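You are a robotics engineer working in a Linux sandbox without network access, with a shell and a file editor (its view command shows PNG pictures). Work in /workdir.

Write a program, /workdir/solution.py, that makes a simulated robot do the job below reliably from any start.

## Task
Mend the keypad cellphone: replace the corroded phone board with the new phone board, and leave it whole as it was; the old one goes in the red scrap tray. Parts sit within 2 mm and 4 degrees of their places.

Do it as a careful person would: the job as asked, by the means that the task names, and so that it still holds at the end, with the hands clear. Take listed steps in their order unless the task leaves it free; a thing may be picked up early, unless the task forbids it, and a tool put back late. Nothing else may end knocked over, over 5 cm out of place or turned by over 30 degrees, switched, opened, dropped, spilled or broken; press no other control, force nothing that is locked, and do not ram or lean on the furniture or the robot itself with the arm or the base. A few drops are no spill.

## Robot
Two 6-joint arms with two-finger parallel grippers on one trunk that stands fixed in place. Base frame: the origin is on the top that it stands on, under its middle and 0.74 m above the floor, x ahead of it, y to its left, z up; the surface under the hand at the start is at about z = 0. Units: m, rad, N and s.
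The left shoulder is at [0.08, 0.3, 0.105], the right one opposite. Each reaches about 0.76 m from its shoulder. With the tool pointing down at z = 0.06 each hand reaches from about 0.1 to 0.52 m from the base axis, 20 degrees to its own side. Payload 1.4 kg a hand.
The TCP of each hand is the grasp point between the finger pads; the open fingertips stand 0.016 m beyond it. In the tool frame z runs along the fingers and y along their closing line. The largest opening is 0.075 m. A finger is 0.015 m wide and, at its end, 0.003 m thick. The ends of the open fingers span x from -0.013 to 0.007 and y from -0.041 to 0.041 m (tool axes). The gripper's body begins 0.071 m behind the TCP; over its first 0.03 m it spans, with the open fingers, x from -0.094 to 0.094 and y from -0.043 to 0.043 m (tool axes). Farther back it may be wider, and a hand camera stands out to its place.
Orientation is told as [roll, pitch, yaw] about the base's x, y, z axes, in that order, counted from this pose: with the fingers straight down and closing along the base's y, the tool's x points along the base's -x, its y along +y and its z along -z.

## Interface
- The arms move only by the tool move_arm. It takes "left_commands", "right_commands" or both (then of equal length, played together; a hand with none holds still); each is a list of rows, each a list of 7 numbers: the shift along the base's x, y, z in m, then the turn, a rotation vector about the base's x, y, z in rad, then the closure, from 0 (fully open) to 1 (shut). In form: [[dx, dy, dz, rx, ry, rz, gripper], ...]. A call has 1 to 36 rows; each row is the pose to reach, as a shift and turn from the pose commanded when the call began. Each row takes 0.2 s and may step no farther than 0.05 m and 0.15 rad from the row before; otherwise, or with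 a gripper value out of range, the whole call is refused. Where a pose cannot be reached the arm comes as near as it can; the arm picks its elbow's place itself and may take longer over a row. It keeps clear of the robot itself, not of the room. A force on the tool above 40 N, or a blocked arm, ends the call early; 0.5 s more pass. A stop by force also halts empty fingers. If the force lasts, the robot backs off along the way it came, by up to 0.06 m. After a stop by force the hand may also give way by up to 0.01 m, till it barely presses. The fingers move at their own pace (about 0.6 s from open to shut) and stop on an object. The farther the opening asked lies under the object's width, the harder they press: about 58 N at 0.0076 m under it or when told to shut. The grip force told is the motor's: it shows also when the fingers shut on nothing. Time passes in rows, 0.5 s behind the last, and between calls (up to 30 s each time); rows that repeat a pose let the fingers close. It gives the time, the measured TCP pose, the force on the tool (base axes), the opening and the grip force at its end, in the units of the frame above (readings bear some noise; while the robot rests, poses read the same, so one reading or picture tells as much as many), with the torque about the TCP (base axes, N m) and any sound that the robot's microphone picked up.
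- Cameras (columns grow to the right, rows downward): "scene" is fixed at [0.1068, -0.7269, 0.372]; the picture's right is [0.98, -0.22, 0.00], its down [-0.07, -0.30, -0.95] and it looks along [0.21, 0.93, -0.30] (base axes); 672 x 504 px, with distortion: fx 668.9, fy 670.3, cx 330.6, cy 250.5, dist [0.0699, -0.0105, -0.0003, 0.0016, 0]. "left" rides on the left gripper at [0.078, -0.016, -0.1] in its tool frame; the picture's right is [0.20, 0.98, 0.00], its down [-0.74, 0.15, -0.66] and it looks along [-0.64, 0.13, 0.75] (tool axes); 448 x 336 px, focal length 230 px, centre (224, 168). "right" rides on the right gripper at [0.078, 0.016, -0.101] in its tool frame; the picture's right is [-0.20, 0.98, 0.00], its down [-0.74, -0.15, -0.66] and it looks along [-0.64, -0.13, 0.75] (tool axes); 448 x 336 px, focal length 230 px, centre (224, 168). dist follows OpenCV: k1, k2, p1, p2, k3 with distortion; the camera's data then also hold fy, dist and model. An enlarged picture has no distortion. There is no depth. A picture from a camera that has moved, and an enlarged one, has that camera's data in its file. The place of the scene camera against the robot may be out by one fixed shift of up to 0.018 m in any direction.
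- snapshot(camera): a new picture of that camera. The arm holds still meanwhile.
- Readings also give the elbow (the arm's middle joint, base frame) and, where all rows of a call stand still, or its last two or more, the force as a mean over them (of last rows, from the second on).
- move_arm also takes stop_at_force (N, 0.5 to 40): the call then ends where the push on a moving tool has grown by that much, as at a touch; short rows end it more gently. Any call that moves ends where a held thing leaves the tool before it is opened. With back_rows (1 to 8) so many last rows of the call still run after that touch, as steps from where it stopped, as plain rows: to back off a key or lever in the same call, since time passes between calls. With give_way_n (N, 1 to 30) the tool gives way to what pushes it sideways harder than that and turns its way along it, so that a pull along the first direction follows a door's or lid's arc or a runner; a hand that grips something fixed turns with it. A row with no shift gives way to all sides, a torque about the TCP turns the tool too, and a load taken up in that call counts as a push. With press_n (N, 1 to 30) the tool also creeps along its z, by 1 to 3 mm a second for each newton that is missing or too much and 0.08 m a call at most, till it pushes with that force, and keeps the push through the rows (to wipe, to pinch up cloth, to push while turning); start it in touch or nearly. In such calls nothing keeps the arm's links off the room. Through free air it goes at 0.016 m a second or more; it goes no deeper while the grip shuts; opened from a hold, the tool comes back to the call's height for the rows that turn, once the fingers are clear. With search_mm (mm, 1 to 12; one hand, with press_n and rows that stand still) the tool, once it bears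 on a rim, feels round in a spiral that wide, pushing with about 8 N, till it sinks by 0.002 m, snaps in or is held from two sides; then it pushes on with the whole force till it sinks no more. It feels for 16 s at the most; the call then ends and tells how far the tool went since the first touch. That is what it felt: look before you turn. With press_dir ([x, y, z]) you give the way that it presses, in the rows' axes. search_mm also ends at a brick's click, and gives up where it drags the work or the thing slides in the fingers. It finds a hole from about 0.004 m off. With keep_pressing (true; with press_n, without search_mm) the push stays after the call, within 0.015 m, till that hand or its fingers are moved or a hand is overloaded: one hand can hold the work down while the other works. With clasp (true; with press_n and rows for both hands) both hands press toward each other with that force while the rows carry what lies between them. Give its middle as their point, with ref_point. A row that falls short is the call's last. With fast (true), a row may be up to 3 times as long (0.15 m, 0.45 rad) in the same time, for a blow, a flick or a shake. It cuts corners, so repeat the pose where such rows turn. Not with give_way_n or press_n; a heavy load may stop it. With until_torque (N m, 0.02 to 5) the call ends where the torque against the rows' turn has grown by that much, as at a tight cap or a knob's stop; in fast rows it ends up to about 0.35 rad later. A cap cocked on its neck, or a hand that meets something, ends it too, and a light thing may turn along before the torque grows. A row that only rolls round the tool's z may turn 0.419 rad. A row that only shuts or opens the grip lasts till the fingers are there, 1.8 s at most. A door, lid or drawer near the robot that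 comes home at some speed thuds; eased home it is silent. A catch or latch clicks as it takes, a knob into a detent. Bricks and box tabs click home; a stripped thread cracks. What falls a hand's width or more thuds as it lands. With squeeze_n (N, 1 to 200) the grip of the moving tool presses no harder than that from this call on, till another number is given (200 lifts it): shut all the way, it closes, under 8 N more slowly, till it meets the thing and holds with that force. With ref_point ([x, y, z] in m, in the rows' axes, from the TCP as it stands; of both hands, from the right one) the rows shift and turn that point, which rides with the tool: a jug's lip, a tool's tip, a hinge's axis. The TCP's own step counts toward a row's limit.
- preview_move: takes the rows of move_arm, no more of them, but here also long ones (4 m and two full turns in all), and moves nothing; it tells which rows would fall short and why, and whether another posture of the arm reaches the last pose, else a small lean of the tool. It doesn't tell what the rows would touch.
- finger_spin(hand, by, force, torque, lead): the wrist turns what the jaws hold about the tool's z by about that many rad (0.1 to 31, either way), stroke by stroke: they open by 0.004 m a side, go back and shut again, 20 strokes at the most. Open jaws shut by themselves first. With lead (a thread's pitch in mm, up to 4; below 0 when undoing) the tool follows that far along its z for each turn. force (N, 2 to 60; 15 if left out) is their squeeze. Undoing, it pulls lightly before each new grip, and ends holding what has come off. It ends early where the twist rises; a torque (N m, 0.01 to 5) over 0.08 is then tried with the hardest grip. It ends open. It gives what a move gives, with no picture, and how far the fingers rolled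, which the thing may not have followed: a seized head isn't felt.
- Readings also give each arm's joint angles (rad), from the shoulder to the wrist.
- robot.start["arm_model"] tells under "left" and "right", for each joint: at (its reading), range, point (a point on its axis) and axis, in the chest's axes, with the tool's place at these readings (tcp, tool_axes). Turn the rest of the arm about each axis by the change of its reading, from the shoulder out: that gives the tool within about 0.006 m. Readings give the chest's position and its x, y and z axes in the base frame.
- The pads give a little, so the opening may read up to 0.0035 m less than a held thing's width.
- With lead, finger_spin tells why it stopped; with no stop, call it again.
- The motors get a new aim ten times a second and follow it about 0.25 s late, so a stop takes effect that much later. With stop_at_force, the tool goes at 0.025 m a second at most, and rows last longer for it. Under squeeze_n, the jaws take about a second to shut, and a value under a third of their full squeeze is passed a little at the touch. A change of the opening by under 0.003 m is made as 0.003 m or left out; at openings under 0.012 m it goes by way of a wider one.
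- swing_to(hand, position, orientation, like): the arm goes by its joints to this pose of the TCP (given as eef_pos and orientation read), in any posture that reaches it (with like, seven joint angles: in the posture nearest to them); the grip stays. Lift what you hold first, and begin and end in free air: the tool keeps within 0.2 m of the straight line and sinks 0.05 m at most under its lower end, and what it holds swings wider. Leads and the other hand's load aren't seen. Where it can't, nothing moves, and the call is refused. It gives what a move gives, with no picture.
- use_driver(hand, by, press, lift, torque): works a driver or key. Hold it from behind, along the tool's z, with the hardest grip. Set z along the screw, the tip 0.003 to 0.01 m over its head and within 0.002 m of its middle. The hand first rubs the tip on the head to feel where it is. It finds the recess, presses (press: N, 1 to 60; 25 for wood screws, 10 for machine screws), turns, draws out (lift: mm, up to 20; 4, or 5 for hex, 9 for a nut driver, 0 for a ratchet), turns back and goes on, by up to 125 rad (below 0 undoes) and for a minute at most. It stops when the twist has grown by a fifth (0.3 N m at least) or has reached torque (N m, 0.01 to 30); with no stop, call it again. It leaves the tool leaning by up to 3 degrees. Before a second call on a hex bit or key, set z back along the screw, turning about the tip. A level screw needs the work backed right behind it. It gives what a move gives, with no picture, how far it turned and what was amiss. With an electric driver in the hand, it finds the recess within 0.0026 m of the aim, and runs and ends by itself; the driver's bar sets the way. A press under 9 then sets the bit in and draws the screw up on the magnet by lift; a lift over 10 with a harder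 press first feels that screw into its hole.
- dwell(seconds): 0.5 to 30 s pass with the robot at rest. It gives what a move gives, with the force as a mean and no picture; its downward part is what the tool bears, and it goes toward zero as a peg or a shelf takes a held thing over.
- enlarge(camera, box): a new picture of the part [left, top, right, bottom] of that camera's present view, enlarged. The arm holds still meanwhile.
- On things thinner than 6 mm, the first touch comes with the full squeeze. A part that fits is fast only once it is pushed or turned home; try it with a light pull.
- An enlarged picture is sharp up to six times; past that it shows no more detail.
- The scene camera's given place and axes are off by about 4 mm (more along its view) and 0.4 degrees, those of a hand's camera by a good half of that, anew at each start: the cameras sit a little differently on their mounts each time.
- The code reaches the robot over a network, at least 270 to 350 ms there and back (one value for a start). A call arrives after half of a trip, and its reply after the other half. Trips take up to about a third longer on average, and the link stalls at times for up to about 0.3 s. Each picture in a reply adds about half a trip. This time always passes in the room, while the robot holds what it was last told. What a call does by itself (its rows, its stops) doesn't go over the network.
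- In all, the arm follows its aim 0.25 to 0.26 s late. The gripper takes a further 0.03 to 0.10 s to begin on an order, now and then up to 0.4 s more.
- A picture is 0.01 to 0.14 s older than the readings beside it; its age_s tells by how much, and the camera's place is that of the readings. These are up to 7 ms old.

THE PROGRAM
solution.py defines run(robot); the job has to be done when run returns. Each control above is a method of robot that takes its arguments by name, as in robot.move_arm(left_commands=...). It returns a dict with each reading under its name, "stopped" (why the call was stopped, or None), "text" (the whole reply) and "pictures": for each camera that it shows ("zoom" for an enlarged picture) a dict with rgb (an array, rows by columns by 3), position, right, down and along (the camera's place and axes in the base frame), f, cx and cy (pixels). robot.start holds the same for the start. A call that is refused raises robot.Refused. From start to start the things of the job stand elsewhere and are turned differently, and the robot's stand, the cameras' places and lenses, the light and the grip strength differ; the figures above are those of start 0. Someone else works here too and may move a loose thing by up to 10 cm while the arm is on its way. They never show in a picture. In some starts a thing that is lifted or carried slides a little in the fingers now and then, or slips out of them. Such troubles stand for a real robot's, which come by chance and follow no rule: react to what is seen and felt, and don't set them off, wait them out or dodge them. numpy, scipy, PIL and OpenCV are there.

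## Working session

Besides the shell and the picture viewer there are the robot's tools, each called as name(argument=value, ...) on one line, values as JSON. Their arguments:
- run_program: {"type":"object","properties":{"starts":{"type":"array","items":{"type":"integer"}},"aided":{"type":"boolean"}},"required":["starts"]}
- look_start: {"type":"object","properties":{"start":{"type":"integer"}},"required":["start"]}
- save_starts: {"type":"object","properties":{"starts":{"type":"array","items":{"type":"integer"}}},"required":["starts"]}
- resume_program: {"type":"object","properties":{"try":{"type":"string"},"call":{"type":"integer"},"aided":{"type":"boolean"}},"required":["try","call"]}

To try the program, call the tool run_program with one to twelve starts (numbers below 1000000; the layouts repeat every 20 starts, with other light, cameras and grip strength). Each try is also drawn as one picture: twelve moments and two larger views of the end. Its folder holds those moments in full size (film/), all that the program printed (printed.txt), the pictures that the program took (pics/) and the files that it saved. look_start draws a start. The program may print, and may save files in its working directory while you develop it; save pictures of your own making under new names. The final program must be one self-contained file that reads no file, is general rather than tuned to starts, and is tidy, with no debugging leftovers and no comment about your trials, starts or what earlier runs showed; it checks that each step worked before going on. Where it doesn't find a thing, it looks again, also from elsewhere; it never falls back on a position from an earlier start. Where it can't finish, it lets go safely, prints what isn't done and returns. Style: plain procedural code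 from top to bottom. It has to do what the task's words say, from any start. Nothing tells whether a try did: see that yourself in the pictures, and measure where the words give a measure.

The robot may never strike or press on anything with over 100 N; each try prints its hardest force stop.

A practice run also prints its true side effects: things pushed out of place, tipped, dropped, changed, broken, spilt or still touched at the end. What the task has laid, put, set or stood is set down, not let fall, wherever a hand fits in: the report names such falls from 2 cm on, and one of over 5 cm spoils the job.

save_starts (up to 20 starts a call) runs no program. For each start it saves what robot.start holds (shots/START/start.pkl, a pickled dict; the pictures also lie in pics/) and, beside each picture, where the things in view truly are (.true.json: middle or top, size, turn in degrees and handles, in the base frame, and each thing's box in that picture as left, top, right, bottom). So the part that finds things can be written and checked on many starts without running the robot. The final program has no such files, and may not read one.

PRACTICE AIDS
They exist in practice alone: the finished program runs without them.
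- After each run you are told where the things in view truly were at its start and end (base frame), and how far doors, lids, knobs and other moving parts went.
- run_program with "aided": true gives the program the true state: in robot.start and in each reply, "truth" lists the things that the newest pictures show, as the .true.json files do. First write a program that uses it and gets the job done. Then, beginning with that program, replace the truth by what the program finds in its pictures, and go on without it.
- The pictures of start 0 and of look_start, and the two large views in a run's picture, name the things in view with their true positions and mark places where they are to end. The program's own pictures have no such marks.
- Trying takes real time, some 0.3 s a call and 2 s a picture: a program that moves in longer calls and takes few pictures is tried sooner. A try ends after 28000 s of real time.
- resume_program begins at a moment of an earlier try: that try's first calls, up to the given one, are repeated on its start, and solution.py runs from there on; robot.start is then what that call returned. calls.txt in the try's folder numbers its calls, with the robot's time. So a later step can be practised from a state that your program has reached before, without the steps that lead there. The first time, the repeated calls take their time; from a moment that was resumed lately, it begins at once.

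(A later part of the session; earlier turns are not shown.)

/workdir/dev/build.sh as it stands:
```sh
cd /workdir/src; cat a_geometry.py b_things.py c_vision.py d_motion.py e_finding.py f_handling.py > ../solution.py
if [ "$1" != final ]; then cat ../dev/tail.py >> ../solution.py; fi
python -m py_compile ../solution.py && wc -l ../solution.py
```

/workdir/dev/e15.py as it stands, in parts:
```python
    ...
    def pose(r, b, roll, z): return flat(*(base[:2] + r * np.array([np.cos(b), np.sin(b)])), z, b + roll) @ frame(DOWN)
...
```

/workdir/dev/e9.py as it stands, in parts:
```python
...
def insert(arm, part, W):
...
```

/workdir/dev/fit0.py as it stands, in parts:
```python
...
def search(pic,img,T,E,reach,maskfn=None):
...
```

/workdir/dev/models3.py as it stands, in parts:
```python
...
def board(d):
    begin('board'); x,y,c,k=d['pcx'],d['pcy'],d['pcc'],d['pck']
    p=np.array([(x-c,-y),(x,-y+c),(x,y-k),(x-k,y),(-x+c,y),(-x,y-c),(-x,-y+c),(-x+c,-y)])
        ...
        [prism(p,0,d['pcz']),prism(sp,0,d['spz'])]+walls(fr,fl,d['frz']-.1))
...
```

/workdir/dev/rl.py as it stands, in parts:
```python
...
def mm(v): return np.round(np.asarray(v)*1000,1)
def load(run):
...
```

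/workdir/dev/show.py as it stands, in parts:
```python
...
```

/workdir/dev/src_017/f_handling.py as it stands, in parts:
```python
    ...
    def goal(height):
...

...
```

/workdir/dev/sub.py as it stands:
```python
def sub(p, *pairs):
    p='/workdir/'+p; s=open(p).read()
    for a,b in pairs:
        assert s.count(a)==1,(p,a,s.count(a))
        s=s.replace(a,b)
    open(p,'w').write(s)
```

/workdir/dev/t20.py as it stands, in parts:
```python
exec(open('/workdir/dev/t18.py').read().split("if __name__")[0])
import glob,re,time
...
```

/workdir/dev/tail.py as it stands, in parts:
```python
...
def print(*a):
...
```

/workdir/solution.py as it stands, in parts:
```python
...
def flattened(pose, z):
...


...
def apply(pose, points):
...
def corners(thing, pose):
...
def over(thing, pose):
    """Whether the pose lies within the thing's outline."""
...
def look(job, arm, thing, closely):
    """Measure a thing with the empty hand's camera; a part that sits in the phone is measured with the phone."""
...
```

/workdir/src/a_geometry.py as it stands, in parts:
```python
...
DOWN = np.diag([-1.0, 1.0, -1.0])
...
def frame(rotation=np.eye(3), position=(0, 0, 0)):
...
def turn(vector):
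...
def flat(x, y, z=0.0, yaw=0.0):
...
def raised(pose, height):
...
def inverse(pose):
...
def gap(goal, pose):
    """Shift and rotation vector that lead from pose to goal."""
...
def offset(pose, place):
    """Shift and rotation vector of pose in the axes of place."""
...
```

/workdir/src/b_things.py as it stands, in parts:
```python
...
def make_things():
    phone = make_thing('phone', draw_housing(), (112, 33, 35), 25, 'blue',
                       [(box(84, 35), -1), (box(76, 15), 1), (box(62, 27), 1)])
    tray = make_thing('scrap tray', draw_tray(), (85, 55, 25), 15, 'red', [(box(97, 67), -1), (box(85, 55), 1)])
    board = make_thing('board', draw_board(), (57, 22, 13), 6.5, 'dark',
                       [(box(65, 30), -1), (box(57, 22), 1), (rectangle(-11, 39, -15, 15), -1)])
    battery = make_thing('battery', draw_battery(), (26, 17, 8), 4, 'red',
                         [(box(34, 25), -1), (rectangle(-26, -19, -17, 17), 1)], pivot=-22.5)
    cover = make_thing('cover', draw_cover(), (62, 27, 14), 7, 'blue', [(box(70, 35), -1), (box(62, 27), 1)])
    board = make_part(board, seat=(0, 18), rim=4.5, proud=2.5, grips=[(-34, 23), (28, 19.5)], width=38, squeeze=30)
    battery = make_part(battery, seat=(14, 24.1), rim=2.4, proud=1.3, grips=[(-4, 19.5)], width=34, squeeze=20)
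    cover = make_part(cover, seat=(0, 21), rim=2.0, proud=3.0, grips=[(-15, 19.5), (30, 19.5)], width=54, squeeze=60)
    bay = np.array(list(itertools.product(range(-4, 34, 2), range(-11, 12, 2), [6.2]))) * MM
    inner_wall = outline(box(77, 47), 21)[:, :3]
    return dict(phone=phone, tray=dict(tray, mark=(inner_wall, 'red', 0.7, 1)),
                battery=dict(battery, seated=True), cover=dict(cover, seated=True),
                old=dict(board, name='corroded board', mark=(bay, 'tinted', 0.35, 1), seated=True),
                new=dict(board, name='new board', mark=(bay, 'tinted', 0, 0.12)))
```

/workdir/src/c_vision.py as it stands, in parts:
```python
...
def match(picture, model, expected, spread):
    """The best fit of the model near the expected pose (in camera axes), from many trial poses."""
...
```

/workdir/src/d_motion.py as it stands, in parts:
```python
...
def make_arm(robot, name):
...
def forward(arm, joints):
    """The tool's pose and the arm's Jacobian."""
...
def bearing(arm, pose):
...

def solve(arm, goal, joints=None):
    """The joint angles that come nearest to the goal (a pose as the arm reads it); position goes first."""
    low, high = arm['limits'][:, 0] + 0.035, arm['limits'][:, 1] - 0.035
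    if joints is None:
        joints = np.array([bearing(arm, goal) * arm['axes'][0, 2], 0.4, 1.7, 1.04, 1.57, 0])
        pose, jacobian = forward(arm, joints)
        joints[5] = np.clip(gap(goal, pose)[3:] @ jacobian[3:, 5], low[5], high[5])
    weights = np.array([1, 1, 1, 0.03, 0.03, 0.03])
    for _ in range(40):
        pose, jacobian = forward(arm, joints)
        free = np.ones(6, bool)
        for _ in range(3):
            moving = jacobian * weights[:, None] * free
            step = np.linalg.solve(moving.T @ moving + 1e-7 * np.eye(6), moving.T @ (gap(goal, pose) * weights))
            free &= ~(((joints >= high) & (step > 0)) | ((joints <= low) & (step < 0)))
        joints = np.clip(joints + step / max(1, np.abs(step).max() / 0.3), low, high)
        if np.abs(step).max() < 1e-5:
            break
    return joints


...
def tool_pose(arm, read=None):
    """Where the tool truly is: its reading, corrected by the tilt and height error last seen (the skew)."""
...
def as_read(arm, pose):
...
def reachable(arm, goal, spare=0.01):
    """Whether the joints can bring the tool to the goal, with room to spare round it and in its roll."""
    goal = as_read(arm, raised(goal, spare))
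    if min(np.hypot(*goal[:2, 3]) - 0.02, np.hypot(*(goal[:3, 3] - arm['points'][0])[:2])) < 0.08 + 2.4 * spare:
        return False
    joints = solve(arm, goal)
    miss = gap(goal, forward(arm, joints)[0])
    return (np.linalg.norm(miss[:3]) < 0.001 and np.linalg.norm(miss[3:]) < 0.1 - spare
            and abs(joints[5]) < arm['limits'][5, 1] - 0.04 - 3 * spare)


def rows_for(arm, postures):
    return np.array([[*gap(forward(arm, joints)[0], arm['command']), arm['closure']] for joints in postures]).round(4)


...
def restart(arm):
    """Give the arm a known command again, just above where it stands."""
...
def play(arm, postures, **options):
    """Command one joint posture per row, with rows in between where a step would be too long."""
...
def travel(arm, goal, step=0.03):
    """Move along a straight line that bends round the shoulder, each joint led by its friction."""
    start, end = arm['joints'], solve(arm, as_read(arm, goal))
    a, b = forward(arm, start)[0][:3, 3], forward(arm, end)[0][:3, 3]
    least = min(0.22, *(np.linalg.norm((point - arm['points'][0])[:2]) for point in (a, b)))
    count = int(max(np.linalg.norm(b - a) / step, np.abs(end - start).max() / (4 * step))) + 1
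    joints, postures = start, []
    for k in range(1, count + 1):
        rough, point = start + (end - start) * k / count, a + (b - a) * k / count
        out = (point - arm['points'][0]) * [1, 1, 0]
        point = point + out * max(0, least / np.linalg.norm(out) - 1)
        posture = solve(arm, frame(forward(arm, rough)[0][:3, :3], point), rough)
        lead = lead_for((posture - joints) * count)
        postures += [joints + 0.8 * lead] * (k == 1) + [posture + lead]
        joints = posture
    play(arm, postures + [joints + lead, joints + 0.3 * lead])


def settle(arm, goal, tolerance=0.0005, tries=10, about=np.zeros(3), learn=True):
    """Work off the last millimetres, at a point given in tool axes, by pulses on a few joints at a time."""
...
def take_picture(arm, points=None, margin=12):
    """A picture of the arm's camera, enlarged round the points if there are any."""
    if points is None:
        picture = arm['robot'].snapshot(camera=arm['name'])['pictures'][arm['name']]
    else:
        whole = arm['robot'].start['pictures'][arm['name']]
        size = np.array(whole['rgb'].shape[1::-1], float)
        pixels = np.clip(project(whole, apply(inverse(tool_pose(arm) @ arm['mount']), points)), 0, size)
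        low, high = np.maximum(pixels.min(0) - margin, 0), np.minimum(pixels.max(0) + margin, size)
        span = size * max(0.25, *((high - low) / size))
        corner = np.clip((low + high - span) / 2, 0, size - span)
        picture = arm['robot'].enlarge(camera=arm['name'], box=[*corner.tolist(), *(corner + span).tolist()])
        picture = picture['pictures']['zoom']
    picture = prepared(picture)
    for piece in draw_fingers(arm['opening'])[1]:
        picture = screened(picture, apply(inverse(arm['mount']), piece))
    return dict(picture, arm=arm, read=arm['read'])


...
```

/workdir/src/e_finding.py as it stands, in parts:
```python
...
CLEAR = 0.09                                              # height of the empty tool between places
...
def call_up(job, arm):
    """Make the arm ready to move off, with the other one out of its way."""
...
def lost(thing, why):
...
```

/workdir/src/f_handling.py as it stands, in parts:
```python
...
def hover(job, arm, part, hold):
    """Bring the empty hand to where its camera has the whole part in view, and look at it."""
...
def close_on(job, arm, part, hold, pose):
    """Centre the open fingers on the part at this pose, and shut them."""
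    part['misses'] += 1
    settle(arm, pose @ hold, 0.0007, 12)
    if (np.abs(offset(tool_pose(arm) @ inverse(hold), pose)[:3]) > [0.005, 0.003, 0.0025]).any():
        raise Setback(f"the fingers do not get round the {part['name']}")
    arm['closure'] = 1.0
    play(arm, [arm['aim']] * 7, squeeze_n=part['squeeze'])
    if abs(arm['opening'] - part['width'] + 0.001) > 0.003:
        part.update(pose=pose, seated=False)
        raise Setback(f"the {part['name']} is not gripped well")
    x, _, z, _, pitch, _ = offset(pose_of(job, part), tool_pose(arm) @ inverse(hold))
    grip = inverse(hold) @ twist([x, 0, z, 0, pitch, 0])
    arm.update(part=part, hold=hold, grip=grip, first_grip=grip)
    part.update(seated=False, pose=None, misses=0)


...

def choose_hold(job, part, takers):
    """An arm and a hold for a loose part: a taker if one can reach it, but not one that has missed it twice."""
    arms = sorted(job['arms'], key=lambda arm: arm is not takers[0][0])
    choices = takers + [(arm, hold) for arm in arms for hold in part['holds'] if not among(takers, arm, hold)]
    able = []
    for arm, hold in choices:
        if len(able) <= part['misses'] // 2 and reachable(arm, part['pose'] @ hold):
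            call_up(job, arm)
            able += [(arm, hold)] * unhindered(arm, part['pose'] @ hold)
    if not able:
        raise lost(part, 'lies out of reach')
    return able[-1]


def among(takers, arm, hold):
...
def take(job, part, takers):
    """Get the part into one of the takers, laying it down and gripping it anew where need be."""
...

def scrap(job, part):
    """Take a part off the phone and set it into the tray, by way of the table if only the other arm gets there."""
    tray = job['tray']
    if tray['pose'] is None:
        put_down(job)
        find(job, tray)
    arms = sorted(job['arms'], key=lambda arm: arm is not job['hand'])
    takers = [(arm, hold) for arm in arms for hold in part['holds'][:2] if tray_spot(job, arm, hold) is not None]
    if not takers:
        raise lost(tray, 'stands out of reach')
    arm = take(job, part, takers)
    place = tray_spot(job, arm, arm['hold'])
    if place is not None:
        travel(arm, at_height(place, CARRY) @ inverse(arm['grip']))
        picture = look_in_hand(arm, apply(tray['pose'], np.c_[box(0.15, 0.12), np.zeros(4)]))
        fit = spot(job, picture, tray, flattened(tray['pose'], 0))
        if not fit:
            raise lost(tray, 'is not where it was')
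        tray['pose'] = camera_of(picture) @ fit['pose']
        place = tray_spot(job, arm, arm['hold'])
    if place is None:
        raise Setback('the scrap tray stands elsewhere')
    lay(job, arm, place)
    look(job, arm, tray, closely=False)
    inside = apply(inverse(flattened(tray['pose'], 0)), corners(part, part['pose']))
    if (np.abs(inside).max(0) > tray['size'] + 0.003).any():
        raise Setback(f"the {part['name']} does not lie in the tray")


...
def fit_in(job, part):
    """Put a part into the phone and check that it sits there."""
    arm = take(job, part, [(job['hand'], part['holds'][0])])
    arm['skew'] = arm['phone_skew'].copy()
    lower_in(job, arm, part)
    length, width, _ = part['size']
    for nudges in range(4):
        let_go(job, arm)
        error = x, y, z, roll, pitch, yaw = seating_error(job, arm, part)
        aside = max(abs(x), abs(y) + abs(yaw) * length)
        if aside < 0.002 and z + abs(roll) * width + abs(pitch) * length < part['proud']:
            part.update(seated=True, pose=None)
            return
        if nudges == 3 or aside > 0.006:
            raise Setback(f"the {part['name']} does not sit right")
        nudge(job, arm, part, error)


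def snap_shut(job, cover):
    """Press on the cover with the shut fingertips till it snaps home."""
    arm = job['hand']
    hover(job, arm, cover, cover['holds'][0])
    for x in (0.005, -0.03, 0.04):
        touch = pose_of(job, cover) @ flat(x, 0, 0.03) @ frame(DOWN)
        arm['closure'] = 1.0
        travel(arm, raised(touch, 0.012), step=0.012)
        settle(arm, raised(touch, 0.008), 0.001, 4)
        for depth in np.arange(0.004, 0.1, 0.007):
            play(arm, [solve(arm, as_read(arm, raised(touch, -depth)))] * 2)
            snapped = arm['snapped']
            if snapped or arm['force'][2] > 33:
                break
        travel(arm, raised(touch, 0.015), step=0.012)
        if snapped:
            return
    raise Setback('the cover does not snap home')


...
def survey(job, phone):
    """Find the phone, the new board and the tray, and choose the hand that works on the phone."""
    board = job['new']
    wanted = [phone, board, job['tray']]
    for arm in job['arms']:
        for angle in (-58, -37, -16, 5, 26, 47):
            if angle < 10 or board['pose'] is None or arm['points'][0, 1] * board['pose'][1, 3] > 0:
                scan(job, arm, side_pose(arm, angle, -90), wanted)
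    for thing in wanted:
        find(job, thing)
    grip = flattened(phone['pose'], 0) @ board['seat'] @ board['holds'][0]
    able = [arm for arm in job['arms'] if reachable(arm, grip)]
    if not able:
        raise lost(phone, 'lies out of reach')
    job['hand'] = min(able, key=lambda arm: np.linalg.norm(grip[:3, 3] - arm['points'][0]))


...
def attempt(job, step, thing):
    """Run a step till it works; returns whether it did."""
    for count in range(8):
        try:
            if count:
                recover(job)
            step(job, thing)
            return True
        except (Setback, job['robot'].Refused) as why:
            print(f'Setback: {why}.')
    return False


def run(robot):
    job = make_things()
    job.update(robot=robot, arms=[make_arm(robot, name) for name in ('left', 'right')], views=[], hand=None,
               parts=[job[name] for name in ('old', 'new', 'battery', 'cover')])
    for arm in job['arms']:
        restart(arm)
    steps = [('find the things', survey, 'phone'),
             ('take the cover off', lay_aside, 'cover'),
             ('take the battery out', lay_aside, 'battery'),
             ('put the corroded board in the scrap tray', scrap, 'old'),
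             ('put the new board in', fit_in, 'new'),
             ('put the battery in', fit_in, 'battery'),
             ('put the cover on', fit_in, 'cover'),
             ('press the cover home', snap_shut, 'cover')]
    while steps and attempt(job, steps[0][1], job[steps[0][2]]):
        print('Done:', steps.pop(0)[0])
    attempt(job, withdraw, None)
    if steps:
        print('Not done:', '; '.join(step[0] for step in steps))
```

```bash
cd /workdir && cat > /tmp/p3.py <<'E'
import sys; sys.path.insert(0,'/workdir/dev')
from sub import sub
sub('src/d_motion.py',
('''    return np.array([[*gap(forward(arm, joints)[0], arm['command']), arm['closure']] for joints in postures]).round(4)
''','''    """The rows that lead through the postures; their turn runs on past half a round."""
    rows = np.array([[*gap(forward(arm, joints)[0], arm['command']), arm['closure']] for joints in postures])
    for before, rotation in zip(rows[:, 3:6], rows[1:, 3:6]):
        if before @ rotation < -1:
            rotation *= 1 - 2 * np.pi / np.linalg.norm(rotation)
    return rows.round(4)
'''),
('''def solve(arm, goal, joints=None):''','''def span(arm, pose):
    return np.linalg.norm(pose[:2, 3] - arm['points'][0, :2])


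def solve(arm, goal, joints=None):'''),
("np.hypot(*(goal[:3, 3] - arm['points'][0])[:2])) <", "span(arm, goal)) <"),
('''    least = min(0.22, *(np.linalg.norm((point - arm['points'][0])[:2]) for point in (a, b)))
''','''    least = min(0.22, span(arm, arm['read']), span(arm, forward(arm, end)[0]))
'''),
('''        span = size * max(0.25, *((high - low) / size))
        corner = np.clip((low + high - span) / 2, 0, size - span)
        picture = arm['robot'].enlarge(camera=arm['name'], box=[*corner.tolist(), *(corner + span).tolist()])
''','''        extent = size * max(0.25, *((high - low) / size))
        corner = np.clip((low + high - extent) / 2, 0, size - extent)
        picture = arm['robot'].enlarge(camera=arm['name'], box=[*corner.tolist(), *(corner + extent).tolist()])
'''))
sub('src/f_handling.py',
("offset(tool_pose(arm) @ inverse(hold), pose)[:3]) >","offset(tool_pose(arm), pose @ hold)[:3]) >"),
('''    if not able:
        raise lost(part, 'lies out of reach')
    return able[-1]
''','''    if not able:
        drag(job, part)
        raise lost(part, 'lay out of reach')
    return able[-1]
'''),
('''def choose_hold(job, part, takers):''','''def drag(job, part):
    """Slide a part towards the middle of the nearer arm's reach, with the shut fingertips on its top."""
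    arm = min(job['arms'], key=lambda arm: span(arm, part['pose']))
    way = np.sign(0.3 - span(arm, part['pose']))
    spoke = flat(*part['pose'][:2, 3], 0, bearing(arm, part['pose']))
    tool = frame(turn([0, 0.5 * way, 0])) @ flat(0, 0, 0.016, -np.sign(arm['points'][0, 1]) * np.pi / 2) @ frame(DOWN)
    if not reachable(arm, spoke @ tool, 0.0):
        return
    call_up(job, arm)
    arm['closure'] = 1.0
    travel(arm, raised(spoke, CLEAR) @ tool)
    travel(arm, raised(spoke, part['size'][2] + 0.008) @ tool, step=0.012)
    settle(arm, raised(spoke, part['size'][2] + 0.004) @ tool, 0.0015, 4)
    path = [spoke @ flat(way * max(distance, 0), 0, -0.006) @ tool for distance in np.arange(-0.03, 0.095, 0.01)]
    play(arm, [solve(arm, as_read(arm, pose)) for pose in path])


def choose_hold(job, part, takers):'''),
("key=lambda arm: np.linalg.norm(grip[:3, 3] - arm['points'][0]))","key=lambda arm: span(arm, grip))"))
E
python /tmp/p3.py && sh dev/build.sh && cat > dev/t21.py <<'E'
exec(open('/workdir/dev/rl.py').read())
import glob
S=pickle.load(open(sorted(glob.glob('/workdir/shots/*/start.pkl'))[0],'rb'))
class R: start=S
for name in ('left','right'):
  arm=make_arm(R,name); print(arm['limits'].T, arm['points'][0])
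  for r in (.07,.09,.11,.13,.52,.56,.6):
    way=np.sign(.3-r); pose=flat(arm['points'][0,0]+r,arm['points'][0,1])
    spoke=flat(*pose[:2,3],0,bearing(arm,pose))
    tool=frame(turn([0, 0.5 * way, 0])) @ flat(0, 0, 0.016, -np.sign(arm['points'][0, 1]) * np.pi / 2) @ frame(DOWN)
    for h in (0,.09):
        g=raised(spoke,h)@tool; q=solve(arm,g); print(r,h,reachable(arm,g,0.),mm(q),mm(gap(g,forward(arm,q)[0])))
E
python dev/t21.py
```

```text
1320 ../solution.py
[[-2.6 -1.5  0.  -1.5  0.  -2.1]
 [ 3.   2.1  3.1  1.5  3.1  2.1]] [0.1 0.3 0.1]
0.07 0 False [  272.3  -116.9  2524.4  1218.7  1441.6 -1330.5] [-0. -0. -0.  0. -0. -0.]
0.07 0.09 False [ 432.  -544.5 2344.9 1500.9 1543.2 -997.2] [  -2.7    1.5    5.   -86.9  345.8 -126.5]
0.09 0 True [  242.9   -38.1  2453.9  1213.6  1455.3 -1356.7] [-0. -0. -0.  0.  0.  0.]
0.09 0.09 False [  342.9  -423.   2283.4  1500.9  1526.  -1151.6] [ -1.2   0.6   3.1 -59.1 279.2 -68.6]
0.11 0 True [  219.1    36.5  2379.7  1215.4  1466.5 -1377.9] [ 0.  0. -0. -0.  0.  0.]
0.11 0.09 False [  282.4  -306.9  2215.7  1500.9  1517.  -1248. ] [ -0.6   0.3   2.  -39.5 228.2 -38.8]
0.13 0 True [  199.5   107.8  2302.1  1223.4  1475.7 -1395.2] [-0. -0. -0.  0. -0.  0.]
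0.13 0.09 False [  242.5  -204.3  2145.1  1500.9  1514.3 -1307.1] [ -0.3   0.2   1.5 -27.4 195.6 -23.5]
0.52 0 True [  101.3   592.7  1621.3   429.9  1619.3 -1481.9] [ 0. -0.  0.  0.  0.  0.]
0.52 0.09 True [  101.3   506.8  1386.7   750.4  1619.3 -1481.9] [ 0. -0.  0. -0.  0.  0.]
0.56 0 True [   92.8   741.7  1369.6   532.2  1615.3 -1489.4] [ 0. -0.  0.  0.  0.  0.]
0.56 0.09 True [   92.8   685.5  1103.    855.   1615.3 -1489.4] [ 0. -0.  0.  0.  0.  0.]
0.6 0 True [   85.6   920.1  1049.7   673.5  1611.8 -1495.7] [ 0. -0.  0.  0.  0.  0.]
0.6 0.09 True [   85.6   936.5   660.6  1046.3  1611.8 -1495.7] [ 0. -0.  0. -0.  0.  0.]
[[-2.6 -1.5  0.  -1.5  0.  -2.1]
 [ 3.   2.1  3.1  1.5  3.1  2.1]] [ 0.1 -0.3  0.1]
0.07 0 False [  272.2  -116.7  2524.2  1218.3  1441.5 -1330.5] [-0.  0. -0. -0. -0.  0.]
0.07 0.09 False [ 431.6 -543.9 2344.5 1500.9 1542.8 -997.9] [ -2.6  -1.5   5.   86.8 345.3 126.3]
0.09 0 True [  242.8   -37.9  2453.7  1213.3  1455.3 -1356.8] [-0.  0. -0. -0.  0. -0.]
0.09 0.09 False [  342.5  -422.5  2283.1  1500.9  1525.8 -1152.1] [ -1.2  -0.6   3.1  58.9 278.7  68.4]
0.11 0 True [  219.     36.6  2379.6  1215.1  1466.4 -1377.9] [ 0. -0. -0.  0.  0. -0.]
0.11 0.09 False [  282.1  -306.4  2215.3  1500.9  1516.8 -1248.4] [ -0.6  -0.3   2.   39.4 227.8  38.7]
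0.13 0 True [  199.4   108.   2302.   1223.1  1475.7 -1395.3] [-0.  0. -0. -0. -0. -0.]
0.13 0.09 False [  242.2  -203.9  2144.8  1500.9  1514.1 -1307.4] [ -0.3  -0.2   1.5  27.3 195.2  23.4]
0.52 0 True [  101.1   592.8  1621.2   429.7  1619.3 -1482. ] [ 0.  0.  0. -0.  0. -0.]
0.52 0.09 True [  101.1   506.7  1386.6   750.2  1619.3 -1482. ] [ 0.  0.  0.  0.  0. -0.]
0.56 0 True [   92.6   741.7  1369.5   532.   1615.2 -1489.5] [ 0.  0.  0. -0.  0. -0.]
0.56 0.09 True [   92.6   685.4  1103.1   854.8  1615.2 -1489.5] [ 0.  0.  0. -0.  0. -0.]
0.6 0 True [   85.4   920.   1049.8   673.2  1611.7 -1495.8] [ 0.  0.  0. -0.  0. -0.]
0.6 0.09 True [   85.4   936.    661.1  1045.8  1611.7 -1495.8] [ 0.  0.  0.  0.  0. -0.]
```

run_program(starts=[43,50,44], aided=true)

```text
start 43: the program ran to its end; ended at 537 s after 314 calls; force stops 0; side effects: none; picture: runs/028_start43/film.png
truly, at the start (base frame, m): new phone board middle [0.352, 0.289, 0.007], turned -114.0 degrees; blue back cover middle [0.375, 0.08, 0.028], turned -90.0 degrees; scrap top [0.254, -0.14, 0.004], turned -95.0 degrees; red scrap tray middle [0.254, -0.14, 0.013], turned -95.0 degrees; leaflet middle [0.585, 0.026, 0.133], turned -87.0 degrees
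truly, at the end (base frame, m): blue back cover middle [0.375, 0.08, 0.028], turned -90.0 degrees; corroded phone board middle [0.242, -0.147, 0.011], turned -95.0 degrees; scrap top [0.254, -0.14, 0.004], turned -95.0 degrees; red scrap tray middle [0.254, -0.14, 0.013], turned -95.0 degrees
117 Setback: the new board is not where it was.

start 50: the program ran to its end; ended at 609 s after 346 calls; force stops 0; side effects: none; picture: runs/028_start50/film.png
truly, at the start (base frame, m): new phone board middle [0.192, 0.173, 0.007], turned 102.0 degrees; blue back cover middle [0.375, -0.02, 0.028], turned -90.0 degrees; scrap top [0.444, -0.309, 0.004], turned -97.0 degrees; red scrap tray middle [0.444, -0.309, 0.013], turned -97.0 degrees; leaflet middle [0.56, 0.076, 0.133], turned -102.0 degrees
truly, at the end (base frame, m): blue back cover middle [0.375, -0.02, 0.028], turned -90.0 degrees; corroded phone board middle [0.443, -0.307, 0.011], turned -97.0 degrees; scrap top [0.444, -0.309, 0.004], turned -97.0 degrees; red scrap tray middle [0.444, -0.309, 0.013], turned -97.0 degrees

start 44: the program ran to its end; ended at 535 s after 303 calls; force stops 0; side effects: none; picture: runs/028_start44/film.png
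truly, at the start (base frame, m): new phone board middle [0.458, 0.208, 0.007], turned -72.0 degrees; blue back cover middle [0.375, 0.08, 0.028], turned -90.0 degrees; scrap top [0.281, -0.175, 0.004], turned -65.0 degrees; red scrap tray middle [0.281, -0.175, 0.013], turned -65.0 degrees; leaflet middle [0.624, 0.06, 0.133], turned -90.0 degrees
truly, at the end (base frame, m): blue back cover middle [0.375, 0.08, 0.028], turned -90.0 degrees; corroded phone board middle [0.283, -0.175, 0.011], turned -65.0 degrees; scrap top [0.281, -0.175, 0.004], turned -65.0 degrees; red scrap tray middle [0.281, -0.175, 0.013], turned -65.0 degrees
```

```bash
cd /workdir && cat dev/exp.sh dev/e15.py; sed -n 166,174p runs/027_start43/calls.txt
```

```text
cd /workdir/src; cat a_geometry.py b_things.py c_vision.py d_motion.py e_finding.py f_handling.py ../dev/$1.py > ../solution.py; python -m py_compile ../solution.py

import pickle, re
LOG = []
def body(robot):
    arm = make_arm(robot, 'left'); restart(arm); base = arm['points'][0]
    def pose(r, b, roll, z): return flat(*(base[:2] + r * np.array([np.cos(b), np.sin(b)])), z, b + roll) @ frame(DOWN)
    first = True
    for b in np.radians([0, -45, -60, -75, -90, 60, 90]):
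        for z in (0.02, 0.09):
            line = []
            for roll in np.radians([-112, -90, -60, -30, 0, 30, 60, 90, 112]):
                rs = np.arange(0.30, 0.07, -0.0075)
                goals = [pose(0.3, b / 2, roll / 2, 0.1)] + [pose(r, b, roll, z) for r in rs]
                rows = [[*gap(g, arm['command']), 0.3] for g in goals]
                r = robot.preview_move(left_commands=np.round(rows, 4).tolist())
                if first: print(r); first = False
                LOG.append((b, z, roll, rs, r['text']))
def run(robot):
    try: body(robot)
    finally: pickle.dump(LOG, open('log.pkl', 'wb'))
166 309.9 s enlarge
167 312.8 s move_arm
168 313.8 s swing_to
169 314.7 s swing_to
170 318.8 s move_arm
171 322.8 s move_arm
172 325.8 s move_arm
173 326.0 s snapshot
174 327.2 s preview_move
```

```bash
cd /workdir && cat > dev/e16.py <<'E'

def run(robot):
    job = make_things()
    job.update(robot=robot, arms=[make_arm(robot, name) for name in ('left', 'right')], views=[], hand=None,
               parts=[job[name] for name in ('old', 'new', 'battery', 'cover')])
    for arm in job['arms']:
        restart(arm)
    part = job['battery']; part.update(seated=False, last=flat(0.26, 0.357, 0, -1.55))
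    job['phone']['pose'] = flat(0.375, 0.08, 0, -np.pi / 2); job['hand'] = job['arms'][0]
    attempt(job, lambda job, part: take(job, part, [(job['hand'], part['holds'][0])]), part)
E
cat dev/tail.py >> dev/e16.py; sh dev/exp.sh e16
```

```text
(no output)
```

resume_program(try="027_start43", call=172, aided=true)

```text
start 43: the program crashed; ended at 326 s after 0 calls; force stops 0; side effects: none; picture: runs/029_start43/film.png
truly, at the start (base frame, m): new phone board middle [0.352, 0.289, 0.007], turned -114.0 degrees; blue back cover middle [0.375, 0.08, 0.028], turned -90.0 degrees; scrap top [0.254, -0.14, 0.004], turned -95.0 degrees; red scrap tray middle [0.254, -0.14, 0.013], turned -95.0 degrees; leaflet middle [0.585, 0.026, 0.133], turned -87.0 degrees
truly, at the end (base frame, m): new phone board middle [0.375, 0.079, 0.025], turned -90.0 degrees; blue back cover middle [0.241, 0.166, 0.007], turned -91.0 degrees; corroded phone board middle [0.254, -0.144, 0.011], turned -95.0 degrees; scrap top [0.254, -0.14, 0.004], turned -95.0 degrees; leaflet middle [0.585, 0.026, 0.133], turned -87.0 degrees; red scrap tray middle [0.254, -0.14, 0.013], turned -95.0 degrees
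Traceback (most recent call last):
  File "solution.py", line 1329, in run
    try: _run(_Robot(robot))
         ~~~~^^^^^^^^^^^^^^^
  File "solution.py", line 1230, in run
    job.update(robot=robot, arms=[make_arm(robot, name) for name in ('left', 'right')], views=[], hand=None,
                                  ~~~~~~~~^^^^^^^^^^^^^
  File "solution.py", line 428, in make_arm
    picture = prepared(robot.start['pictures'][name])
                       ~~~~~~~~~~~~~~~~~~~~~~~^^^^^^
KeyError: 'left'
```

```bash
cd /workdir && python - <<'E'
s=open('dev/e16.py').read()
s=s.replace("def run(robot):\n    job = make_things()","def run(robot):\n    for n in ('left','right'): robot.start['pictures'][n] = robot.snapshot(camera=n)['pictures'][n]\n    job = make_things()",1)
open('dev/e16.py','w').write(s)
E
sh dev/exp.sh e16
```

```text
(no output)
```

resume_program(try="027_start43", call=172, aided=true)

```text
start 43: the program ran to its end; ended at 405 s after 45 calls; force stops 0; side effects: kp battery is still touched; picture: runs/030_start43/film.png
truly, at the start (base frame, m): new phone board middle [0.352, 0.289, 0.007], turned -114.0 degrees; blue back cover middle [0.375, 0.08, 0.028], turned -90.0 degrees; scrap top [0.254, -0.14, 0.004], turned -95.0 degrees; red scrap tray middle [0.254, -0.14, 0.013], turned -95.0 degrees; leaflet middle [0.585, 0.026, 0.133], turned -87.0 degrees
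truly, at the end (base frame, m): new phone board middle [0.375, 0.079, 0.025], turned -90.0 degrees; white battery middle [0.25, 0.322, 0.059], turned -85.0 degrees; blue back cover middle [0.241, 0.166, 0.007], turned -91.0 degrees; corroded phone board middle [0.254, -0.144, 0.011], turned -95.0 degrees; scrap top [0.254, -0.14, 0.004], turned -95.0 degrees; red scrap tray middle [0.254, -0.14, 0.013], turned -95.0 degrees; leaflet middle [0.585, 0.026, 0.133], turned -87.0 degrees
20 Setback: the battery lay out of reach.
```

```bash
cd /workdir && python dev/show.py 030_start43 | cut -c1-170
```

```text
[1]      TRUE new phone board [375, 79, 25] -90.0 tilt 0
[1]      TRUE white battery [178, 313, 4] -86.0 tilt 0
[1]      TRUE blue back cover [241, 166, 7] -91.0 tilt 0
[1]      TRUE corroded phone board [254, -144, 11] -95.0 tilt 0
[1]      TRUE red scrap tray [254, -140, 13] -95.0 tilt 0
[6 330s]     spot battery share 0.99 score 115 at [175.7 315.5  -7.4] -84 tilt 0.02
[7 330s]   preview left hand would fall short: row 10, 11 (row 10: the arm would meet the robot's body; short by 0.003 m and 0.07 rad; no clear posture reaches the last
[8 330s]   preview left hand would fall short: row 11 (row 11: the arm would meet the robot's body; short by 0.077 m and 0.0 rad; no clear posture reaches the last pose
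[9 330s]   preview left hand would fall short: row 10, 11 (row 10: the arm would meet the robot's body; short by 0.004 m and 0.087 rad; no clear posture reaches the last
[10 330s]   preview left hand would fall short: row 10, 11 (row 10: the arm would meet the robot's body; short by 0.004 m and 0.0 rad; no clear posture reaches the last p
[11 330s]   preview left hand would fall short: row 10, 11 (row 10: the arm would meet the robot's body; short by 0.003 m and 0.087 rad; no clear posture reaches the last
[12 330s]   preview left hand would fall short: row 11 (row 11: the arm would meet the robot's body; short by 0.073 m and 0.0 rad; no clear posture reaches the last pose
[19 353s]       settle 5.0 1.6 2.5 [ 0.3 -0.8  2.4] [ 2.3 -1.5  1.8]
[20 356s] >>> Setback: the battery lay out of reach.
[27]      TRUE white battery [248, 322, 4] -85.0 tilt 0
[27 371s]     spot battery share 0.99 score 112 at [250.1 326.6  -5.2] -83 tilt 0.053
[28 371s]   preview every row is in reach
[31 381s]     spot battery share 1.00 score 117 at [249.7 321.8  -0.9] -84 tilt 0.021
[31 381s]   look left battery [249.3 323.7   0. ] -83.9 skew [21.  -1.6  1.4]
[33 386s]       settle 4.5 1.0 [-1.   0.1 -0.2] [ 4.  -7.8  1.8]
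[34 386s]     fit318 share 0.99 n 175 score 113 d [ 1.  -2.2  2.3 13.3 18.4  1.3]
[34 386s]   look left battery [246.8 321.8   0. ] -83.8 skew [ 3.1 12.3 -0.9]
[36 391s]       settle 2.1 1.2 [-0.9  0.3 -0.7] [  4.7 -18.8   3.8]
[37 391s]     fit318 share 0.90 n 159 score 92 d [ 0.   0.2 -0.2  3.9  0.2  0.6]
[37 391s]   look left battery [246.9 321.8   0. ] -83.7 skew [ 3.1 16.2 -0.7]
[40 396s]       settle 1.2 0.9 0.7 0.6 [-0.5  0.1  0.4] [ 10.  -19.1  -1.4]
[45 404s] PICKED left battery hold 0 [-0.   0.  -0.4  0.   7.9  0. ] 0.0333
[45 404s] cpu 6 real 51
```

```bash
cd /workdir && cat > /tmp/p4.py <<'E'
import sys; sys.path.insert(0,'/workdir/dev')
from sub import sub
sub('src/f_handling.py',
('''def scrap(job, part):''','''def lies_in_tray(job, arm, part):
    look(job, arm, job['tray'], closely=False)
    inside = apply(inverse(flattened(job['tray']['pose'], 0)), corners(part, part['pose']))
    return (np.abs(inside).max(0) < job['tray']['size'] + 0.003).all()


def scrap(job, part):'''),
('''        raise lost(tray, 'stands out of reach')
''','''        raise lost(tray, 'stands out of reach')
    if part['misses'] >= 3 and part['pose'] is not None and over(tray, part['pose']):
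        hover(job, takers[0][0], part, takers[0][1])
        if lies_in_tray(job, takers[0][0], part):
            return
'''),
('''    look(job, arm, tray, closely=False)
    inside = apply(inverse(flattened(tray['pose'], 0)), corners(part, part['pose']))
    if (np.abs(inside).max(0) > tray['size'] + 0.003).any():
''','''    if not lies_in_tray(job, arm, part):
'''),
('''def snap_shut(job, cover):
    """Press on the cover with the shut fingertips till it snaps home."""
    arm = job['hand']
''','''def close_phone(job, cover):
    """Put the cover on and press on it with the shut fingertips till it snaps home."""
    arm = job['hand']
    fit_in(job, cover)
'''),
('''             ('put the cover on', fit_in, 'cover'),
             ('press the cover home', snap_shut, 'cover')]''','''             ('snap the cover on', close_phone, 'cover')]'''),
("for count in range(8):","for count in range(10):"),
('''    grip = flattened(phone['pose'], 0) @ board['seat'] @ board['holds'][0]
    able = [arm for arm in job['arms'] if reachable(arm, grip)]
    if not able:
        raise lost(phone, 'lies out of reach')
    job['hand'] = min(able, key=lambda arm: span(arm, grip))
''','''    for _ in range(2):
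        grip = flattened(phone['pose'], 0) @ board['seat'] @ board['holds'][0]
        able = [arm for arm in job['arms'] if reachable(arm, grip)]
        if able:
            job['hand'] = min(able, key=lambda arm: span(arm, grip))
            return
        for part in job['parts']:
            part['holds'] = part['holds'][1::-1] + part['holds'][2:]
    raise lost(phone, 'lies out of reach')
'''))
E
python /tmp/p4.py && sh dev/build.sh && python - <<'E'
s=open('/workdir/solution.py').read()
a="able = [arm for arm in job['arms'] if reachable(arm, grip)]"
assert s.count(a)==1
s=s.replace(a,"able = [arm for arm in job['arms'][1:] if reachable(arm, grip)]")
open('/workdir/solution.py','w').write(s)
E
```

```text
1332 ../solution.py
```

run_program(starts=[2,6,10], aided=true)

```text
start 2: the program ran to its end; ended at 673 s after 388 calls; force stops 0; side effects: none; picture: runs/031_start2/film.png
truly, at the start (base frame, m): new phone board middle [0.318, 0.179, 0.007], turned -8.0 degrees; blue back cover middle [0.375, -0.02, 0.028], turned -90.0 degrees; scrap top [0.388, -0.221, 0.004], turned -99.0 degrees; red scrap tray middle [0.388, -0.221, 0.013], turned -99.0 degrees; leaflet middle [0.608, -0.164, 0.133], turned -93.0 degrees
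truly, at the end (base frame, m): new phone board middle [0.375, -0.019, 0.025], turned -90.0 degrees; white battery middle [0.373, -0.038, 0.031], turned -90.0 degrees; blue back cover middle [0.244, -0.157, 0.007], turned -90.0 degrees; corroded phone board middle [0.388, -0.22, 0.011], turned -99.0 degrees; scrap top [0.388, -0.221, 0.004], turned -99.0 degrees; red scrap tray middle [0.388, -0.221, 0.013], turned -99.0 degrees
150 Setback: the fingers do not get round the new board.
211 Setback: the seat of the new board is not seen well.
339 Setback: the seat of the cover is not seen well.
343 Setback: the seat of the cover is not seen well.
347 Setback: the seat of the cover is not seen well.
351 Setback: the seat of the cover is not seen well.
355 Setback: the seat of the cover is not seen well.
359 Setback: the seat of the cover is not seen well.
363 Setback: the seat of the cover is not seen well.
367 Setback: the seat of the cover is not seen well.
371 Setback: the seat of the cover is not seen well.
375 Setback: the seat of the cover is not seen well.
388 Not done: snap the cover on

start 6: the program ran to its end; ended at 650 s after 379 calls; force stops 0; side effects: none; picture: runs/031_start6/film.png
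truly, at the start (base frame, m): new phone board middle [0.338, 0.173, 0.007], turned -110.0 degrees; blue back cover middle [0.375, -0.02, 0.028], turned -90.0 degrees; scrap top [0.315, -0.221, 0.004], turned -93.0 degrees; red scrap tray middle [0.315, -0.221, 0.013], turned -93.0 degrees; leaflet middle [0.589, -0.021, 0.133], turned -81.0 degrees
truly, at the end (base frame, m): new phone board middle [0.375, -0.02, 0.025], turned -90.0 degrees; white battery middle [0.375, -0.034, 0.028], turned -91.0 degrees; blue back cover middle [0.241, -0.018, 0.007], turned -121.0 degrees; corroded phone board middle [0.317, -0.221, 0.011], turned -93.0 degrees; scrap top [0.315, -0.221, 0.004], turned -93.0 degrees; red scrap tray middle [0.315, -0.221, 0.013], turned -93.0 degrees
131 Setback: the left arm was stopped (stopped in row 6 (left hand): the held thing left the tool; the commanded p
331 Setback: the seat of the cover is not seen well.
335 Setback: the seat of the cover is not seen well.
339 Setback: the seat of the cover is not seen well.
343 Setback: the seat of the cover is not seen well.
347 Setback: the seat of the cover is not seen well.
351 Setback: the seat of the cover is not seen well.
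355 Setback: the seat of the cover is not seen well.
359 Setback: the seat of the cover is not seen well.
363 Setback: the seat of the cover is not seen well.
367 Setback: the seat of the cover is not seen well.
379 Not done: snap the cover on

start 10: the program ran to its end; ended at 633 s after 367 calls; force stops 0; side effects: none; picture: runs/031_start10/film.png
truly, at the start (base frame, m): new phone board middle [0.192, 0.173, 0.007], turned 102.0 degrees; blue back cover middle [0.375, -0.02, 0.028], turned -90.0 degrees; scrap top [0.444, -0.309, 0.004], turned -97.0 degrees; red scrap tray middle [0.444, -0.309, 0.013], turned -97.0 degrees; leaflet middle [0.56, 0.076, 0.133], turned -102.0 degrees
truly, at the end (base frame, m): new phone board middle [0.375, -0.019, 0.025], turned -90.0 degrees; white battery middle [0.375, -0.034, 0.028], turned -90.0 degrees; blue back cover middle [0.301, -0.248, 0.007], turned -89.0 degrees; corroded phone board middle [0.442, -0.298, 0.011], turned -96.0 degrees; scrap top [0.444, -0.309, 0.004], turned -97.0 degrees; red scrap tray middle [0.444, -0.309, 0.013], turned -97.0 degrees
110 Setback: the fingers do not get round the corroded board.
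319 Setback: the seat of the cover is not seen well.
323 Setback: the seat of the cover is not seen well.
327 Setback: the seat of the cover is not seen well.
331 Setback: the seat of the cover is not seen well.
335 Setback: the seat of the cover is not seen well.
339 Setback: the seat of the cover is not seen well.
343 Setback: the seat of the cover is not seen well.
347 Setback: the seat of the cover is not seen well.
351 Setback: the seat of the cover is not seen well.
355 Setback: the seat of the cover is not seen well.
367 Not done: snap the cover on
```

```bash
cd /workdir && python dev/show.py 031_start2 275 345 | grep -v "fit[0-9]" | cut -c1-170; python dev/show.py 031_start2 140 152 | cut -c1-170;  python dev/show.py 031_start10 95 112 | cut -c1-170
```

```text
[275 497s]   look right battery [258.4   1.6   0. ] -90.2 skew [46.7 40.6 -2.5]
[278 503s]       settle 1.4 2.4 1.3 [-0.5 -0.3  1.2] [ 2.6 -4.4 -3.9]
[279 503s]   look right battery [258.7   2.   -0. ] -90.6 skew [53.7 48.5 -2.1]
[282 509s]       settle 2.8 1.8 1.2 0.7 [-0.4 -0.5  0.2] [14.9 -4.  -0.8]
[287 517s] PICKED right battery hold 0 [-0.6 -0.  -0.3  0.  14.2  0. ] 0.0335
[290]      TRUE white battery [379, -34, 65] -91.0 tilt 3
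[290 521s]   in hand [-0.7 -0.  -0.2 -1.3 12.6 -3. ] w 0.0335
[290 521s]   error [-2.2  4.7 34.  11.4 -5.9 -9.7] F [0.3 1.2 1.1]
[292 526s]       settle 4.4 0.9 [ 0.5 -0.   0.7] [-5.1  2.6  3.3]
[293]      TRUE white battery [374, -36, 43] -90.0 tilt 4
[293 526s]   in hand [-0.7 -0.1 -0.  -0.5 13.4 -2.2] w 0.0335
[293 526s]   error [-0.2 -0.6 12.3  3.8 20.   3.2] F [-0.6 -0.7  0.1]
[302 541s]       settle 6.9 2.4 1.8 1.4 1.3 1.2 1.0 0.5 0.5 0.2 [-0.   0.1  0.2] [-3.6  4.2  1.3]
[303]      TRUE white battery [375, -37, 36] -90.0 tilt 3
[303 541s]   in hand [-0.6 -0.1  0.2  0.1 14.4 -2.1] w 0.0335
[303 541s]   error [-1.8  1.2  3.   4.7  3.6 -1. ] F [1.8 3.1 0.6]
[307 548s]       settle 2.3 1.6 0.9 0.7 0.4 [-0.  -0.1  0.4] [3.1 6.6 1.3]
[308]      TRUE white battery [374, -39, 37] -90.0 tilt 3
[308 548s]   in hand [-0.6 -0.1  0.1 -0.  14.6 -1.9] w 0.0335
[308 548s]   error [-0.1  0.6  4.3  6.1 -6.2 -1.8] F [-0.4 -1.6 -0.4]
[311 553s]       settle 2.9 1.0 0.8 0.6 [-0.3  0.  -0.5] [ -1.5 -13.3   0.2]
[313 556s]       settle 0.9 0.8 0.5 [-0.2  0.1  0.5] [ -1.1 -13.6   1.2]
[313 556s]   let go battery [-0.1 -0.2  0.5 -7.5 -5.1 -2.9] F [1.2 1.5 0.6]
[315]      TRUE white battery [373, -38, 31] -90.0 tilt 0
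[315 558s] SEATING battery [ -1.   -0.9  -1.9  34.1 -58.7 -16. ]
[315 558s] >>> Done: put the battery in
[317 561s]   preview every row is in reach
[319 565s]     spot cover share 0.85 score 111 at [ 238.2 -142.8   -2.7] -90 tilt 0.02
[319 565s]   look right cover [ 238.2 -140.9    0. ] -90.0 skew [19.5 64.1 -3.7]
[326 579s]       settle 2.7 3.8 4.7 2.6 3.5 2.6 3.3 [-0.3 -1.1 -3.1] [  0.  -21.8   1.9]
[327 579s]   look right cover [ 238.3 -141.7    0. ] -90.2 skew [14.8 66.9 -3.3]
[329 583s]       settle 1.7 1.3 [1.1 0.5 0.4] [-3.6 -5.3 -1.2]
[330 583s]   look right cover [ 237.8 -142.     0. ] -90.2 skew [12.8 68.7 -3.4]
[332 587s]       settle 2.1 2.1 0.8 [-0.4  0.1  0.7] [  0.7 -16.    0.1]
[337 595s] PICKED right cover hold 0 [-0.1  0.  -0.8  0.   1.8  0. ] 0.0532
[339]      TRUE blue back cover [375, -22, 64] -90.0 tilt 2
[339 598s]   in hand [ 0.6  0.1 -1.   0.9 -1.8  2.4] w 0.0532
[339 598s] >>> Setback: the seat of the cover is not seen well.
[343]      TRUE blue back cover [375, -22, 65] -90.0 tilt 2
[343 603s]   in hand [ 0.7  0.1 -1.   0.7 -1.5  2.3] w 0.0532
[343 603s] >>> Setback: the seat of the cover is not seen well.
[149 285s]     force [ 3.9 12.4  4.8] at [271.8 201.2  32.9] lead [ 0.2  0.   1.1  2.   0.2 -4.3]
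[150 286s]     force [ 4.9 11.8  3.8] at [272.2 201.1  33. ] lead [ 0.   1.2  1.3  5.3 -1.   0.9]
[150 286s]       settle 2.7 3.5 8.9 10.6 12.5 9.7 9.6 9.2 6.4 6.0 5.7 3.8 3.7 [-0.4 -2.4 -2.8] [-99.6  43.3  -3. ]
[150 286s] >>> Setback: the fingers do not get round the new board.
[97 193s]       settle 5.5 3.8 3.4 3.3 3.4 3.2 3.5 [ 1.6 -1.   2.9] [-9.4 -7.9 -0.1]
[98 193s]     fit873 share 0.69 n 177 score 87 d [ 0.7 -0.3  1.  -0.8  1.2 -2.1]
[98 193s]   look right corroded board [370.2  -1.7  18. ] -90.2 skew [-8.8 69.   2.5]
[110 211s]       settle 3.4 3.4 3.5 3.7 3.5 3.5 3.2 3.6 3.4 3.3 3.6 3.1 3.3 [ 0.4 -1.5  2.9] [ -2.4 -12.    4.6]
[110 211s] >>> Setback: the fingers do not get round the corroded board.
```

```bash
cd /workdir && cat > /tmp/p5.py <<'E'
import sys; sys.path.insert(0,'/workdir/dev')
from sub import sub
sub('src/f_handling.py',
('''    for _ in range(2):
        grip = flattened(phone['pose'], 0) @ board['seat'] @ board['holds'][0]
        able = [arm for arm in job['arms'] if reachable(arm, grip)]
        if able:
            job['hand'] = min(able, key=lambda arm: span(arm, grip))
            return
        for part in job['parts']:
            part['holds'] = part['holds'][1::-1] + part['holds'][2:]
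    raise lost(phone, 'lies out of reach')
''','''    grip = flattened(phone['pose'], 0) @ board['seat'] @ board['holds'][0]
    able = [arm for arm in job['arms'] if reachable(arm, grip)]
    if not able:
        raise lost(phone, 'lies out of reach')
    job['hand'] = min(able, key=lambda arm: span(arm, grip))
'''))
E
python /tmp/p5.py; cat > dev/seat.py <<'E'
import glob,re,pickle,numpy as np,sys
np.set_printoptions(precision=1,suppress=True,linewidth=200)
size={'new board':(57,22),'battery':(26,17),'cover':(62,27)}; tn={'new board':'new phone board','battery':'white battery','cover':'blue back cover'}
rows={k:[] for k in size}
for d in sorted(sum((glob.glob(f'/workdir/runs/{r}_*') for r in sys.argv[1:]),[])):
    T=[e for e in pickle.load(open(d+'/log.pkl','rb')) if e[0]=='truth']
    L=open(d+'/dev.txt').read().split('\n')
    for i,l in enumerate(L):
        m=re.match(r'\[(\d+) .*SEATING (.*?) \[(.*)\]',l)
        if m:
            v=np.array(m[3].split(),float); k=m[2]; t=[e[2] for e in T if e[1]<=int(m[1]) and e[2]['name'].split()[-1]==tn[k].split()[-1] and 'corroded' not in e[2]['name'] and 'silver' not in e[2]['name']]
            ok=not re.search('settle|Setback',L[i+1]) if k!='cover' else None
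            rows[k].append((v[2],(abs(v[3])*size[k][1]+abs(v[4])*size[k][0])/1000,max(abs(v[0]),abs(v[1])+abs(v[5])*size[k][0]/1000),t[-1]['centre'][2]*1000 if t else -1,t[-1]['tilt'] if t else -1))
for k,r in rows.items():
    r=np.array(r); print(k,len(r))
    for z in np.unique(r[:,3]):
        q=r[r[:,3]==z]; print('  true z',z,'n',len(q),'z',q[:,0].min(),q[:,0].max(),'tilt mm %.2f %.2f'%(q[:,1].min(),q[:,1].max()),'sum %.2f %.2f'%((q[:,0]+q[:,1]).min(),(q[:,0]+q[:,1]).max()),'aside max %.2f'%q[:,2].max())
E
python dev/seat.py 018 019 026 027 028
```

```text
new board 39
  true z 25.0 n 33 z 0.1 1.4 tilt mm 0.18 0.56 sum 0.49 1.81 aside max 1.60
  true z 27.0 n 6 z 2.3 2.9 tilt mm 1.98 2.54 sum 4.28 5.34 aside max 1.10
battery 34
  true z 28.0 n 32 z -0.7 0.1 tilt mm 0.02 0.24 sum -0.66 0.34 aside max 0.80
  true z 29.0 n 2 z 0.2 0.3 tilt mm 1.12 1.19 sum 1.32 1.49 aside max 1.70
cover 32
  true z 29.0 n 32 z 0.9 1.5 tilt mm 0.14 0.53 sum 1.23 1.83 aside max 0.35
```

```bash
cd /workdir && cat > /tmp/p6.py <<'E'
import sys; sys.path.insert(0,'/workdir/dev')
from sub import sub
sub('src/f_handling.py',
('''        aside = max(abs(x), abs(y) + abs(yaw) * length)
        if aside < 0.002 and z + abs(roll) * width + abs(pitch) * length < part['proud']:
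''','''        aside, askew = max(abs(x), abs(y) + abs(yaw) * length), abs(roll) * width + abs(pitch) * length
        if aside < 0.002 and askew < 0.0008 and abs(z) < part['proud']:
'''))
sub('src/b_things.py',("rim=4.5, proud=2.5","rim=4.5, proud=2.1"),("rim=2.0, proud=3.0","rim=2.0, proud=2.4"))
E
python /tmp/p6.py; sh dev/build.sh
```

```text
1328 ../solution.py
```

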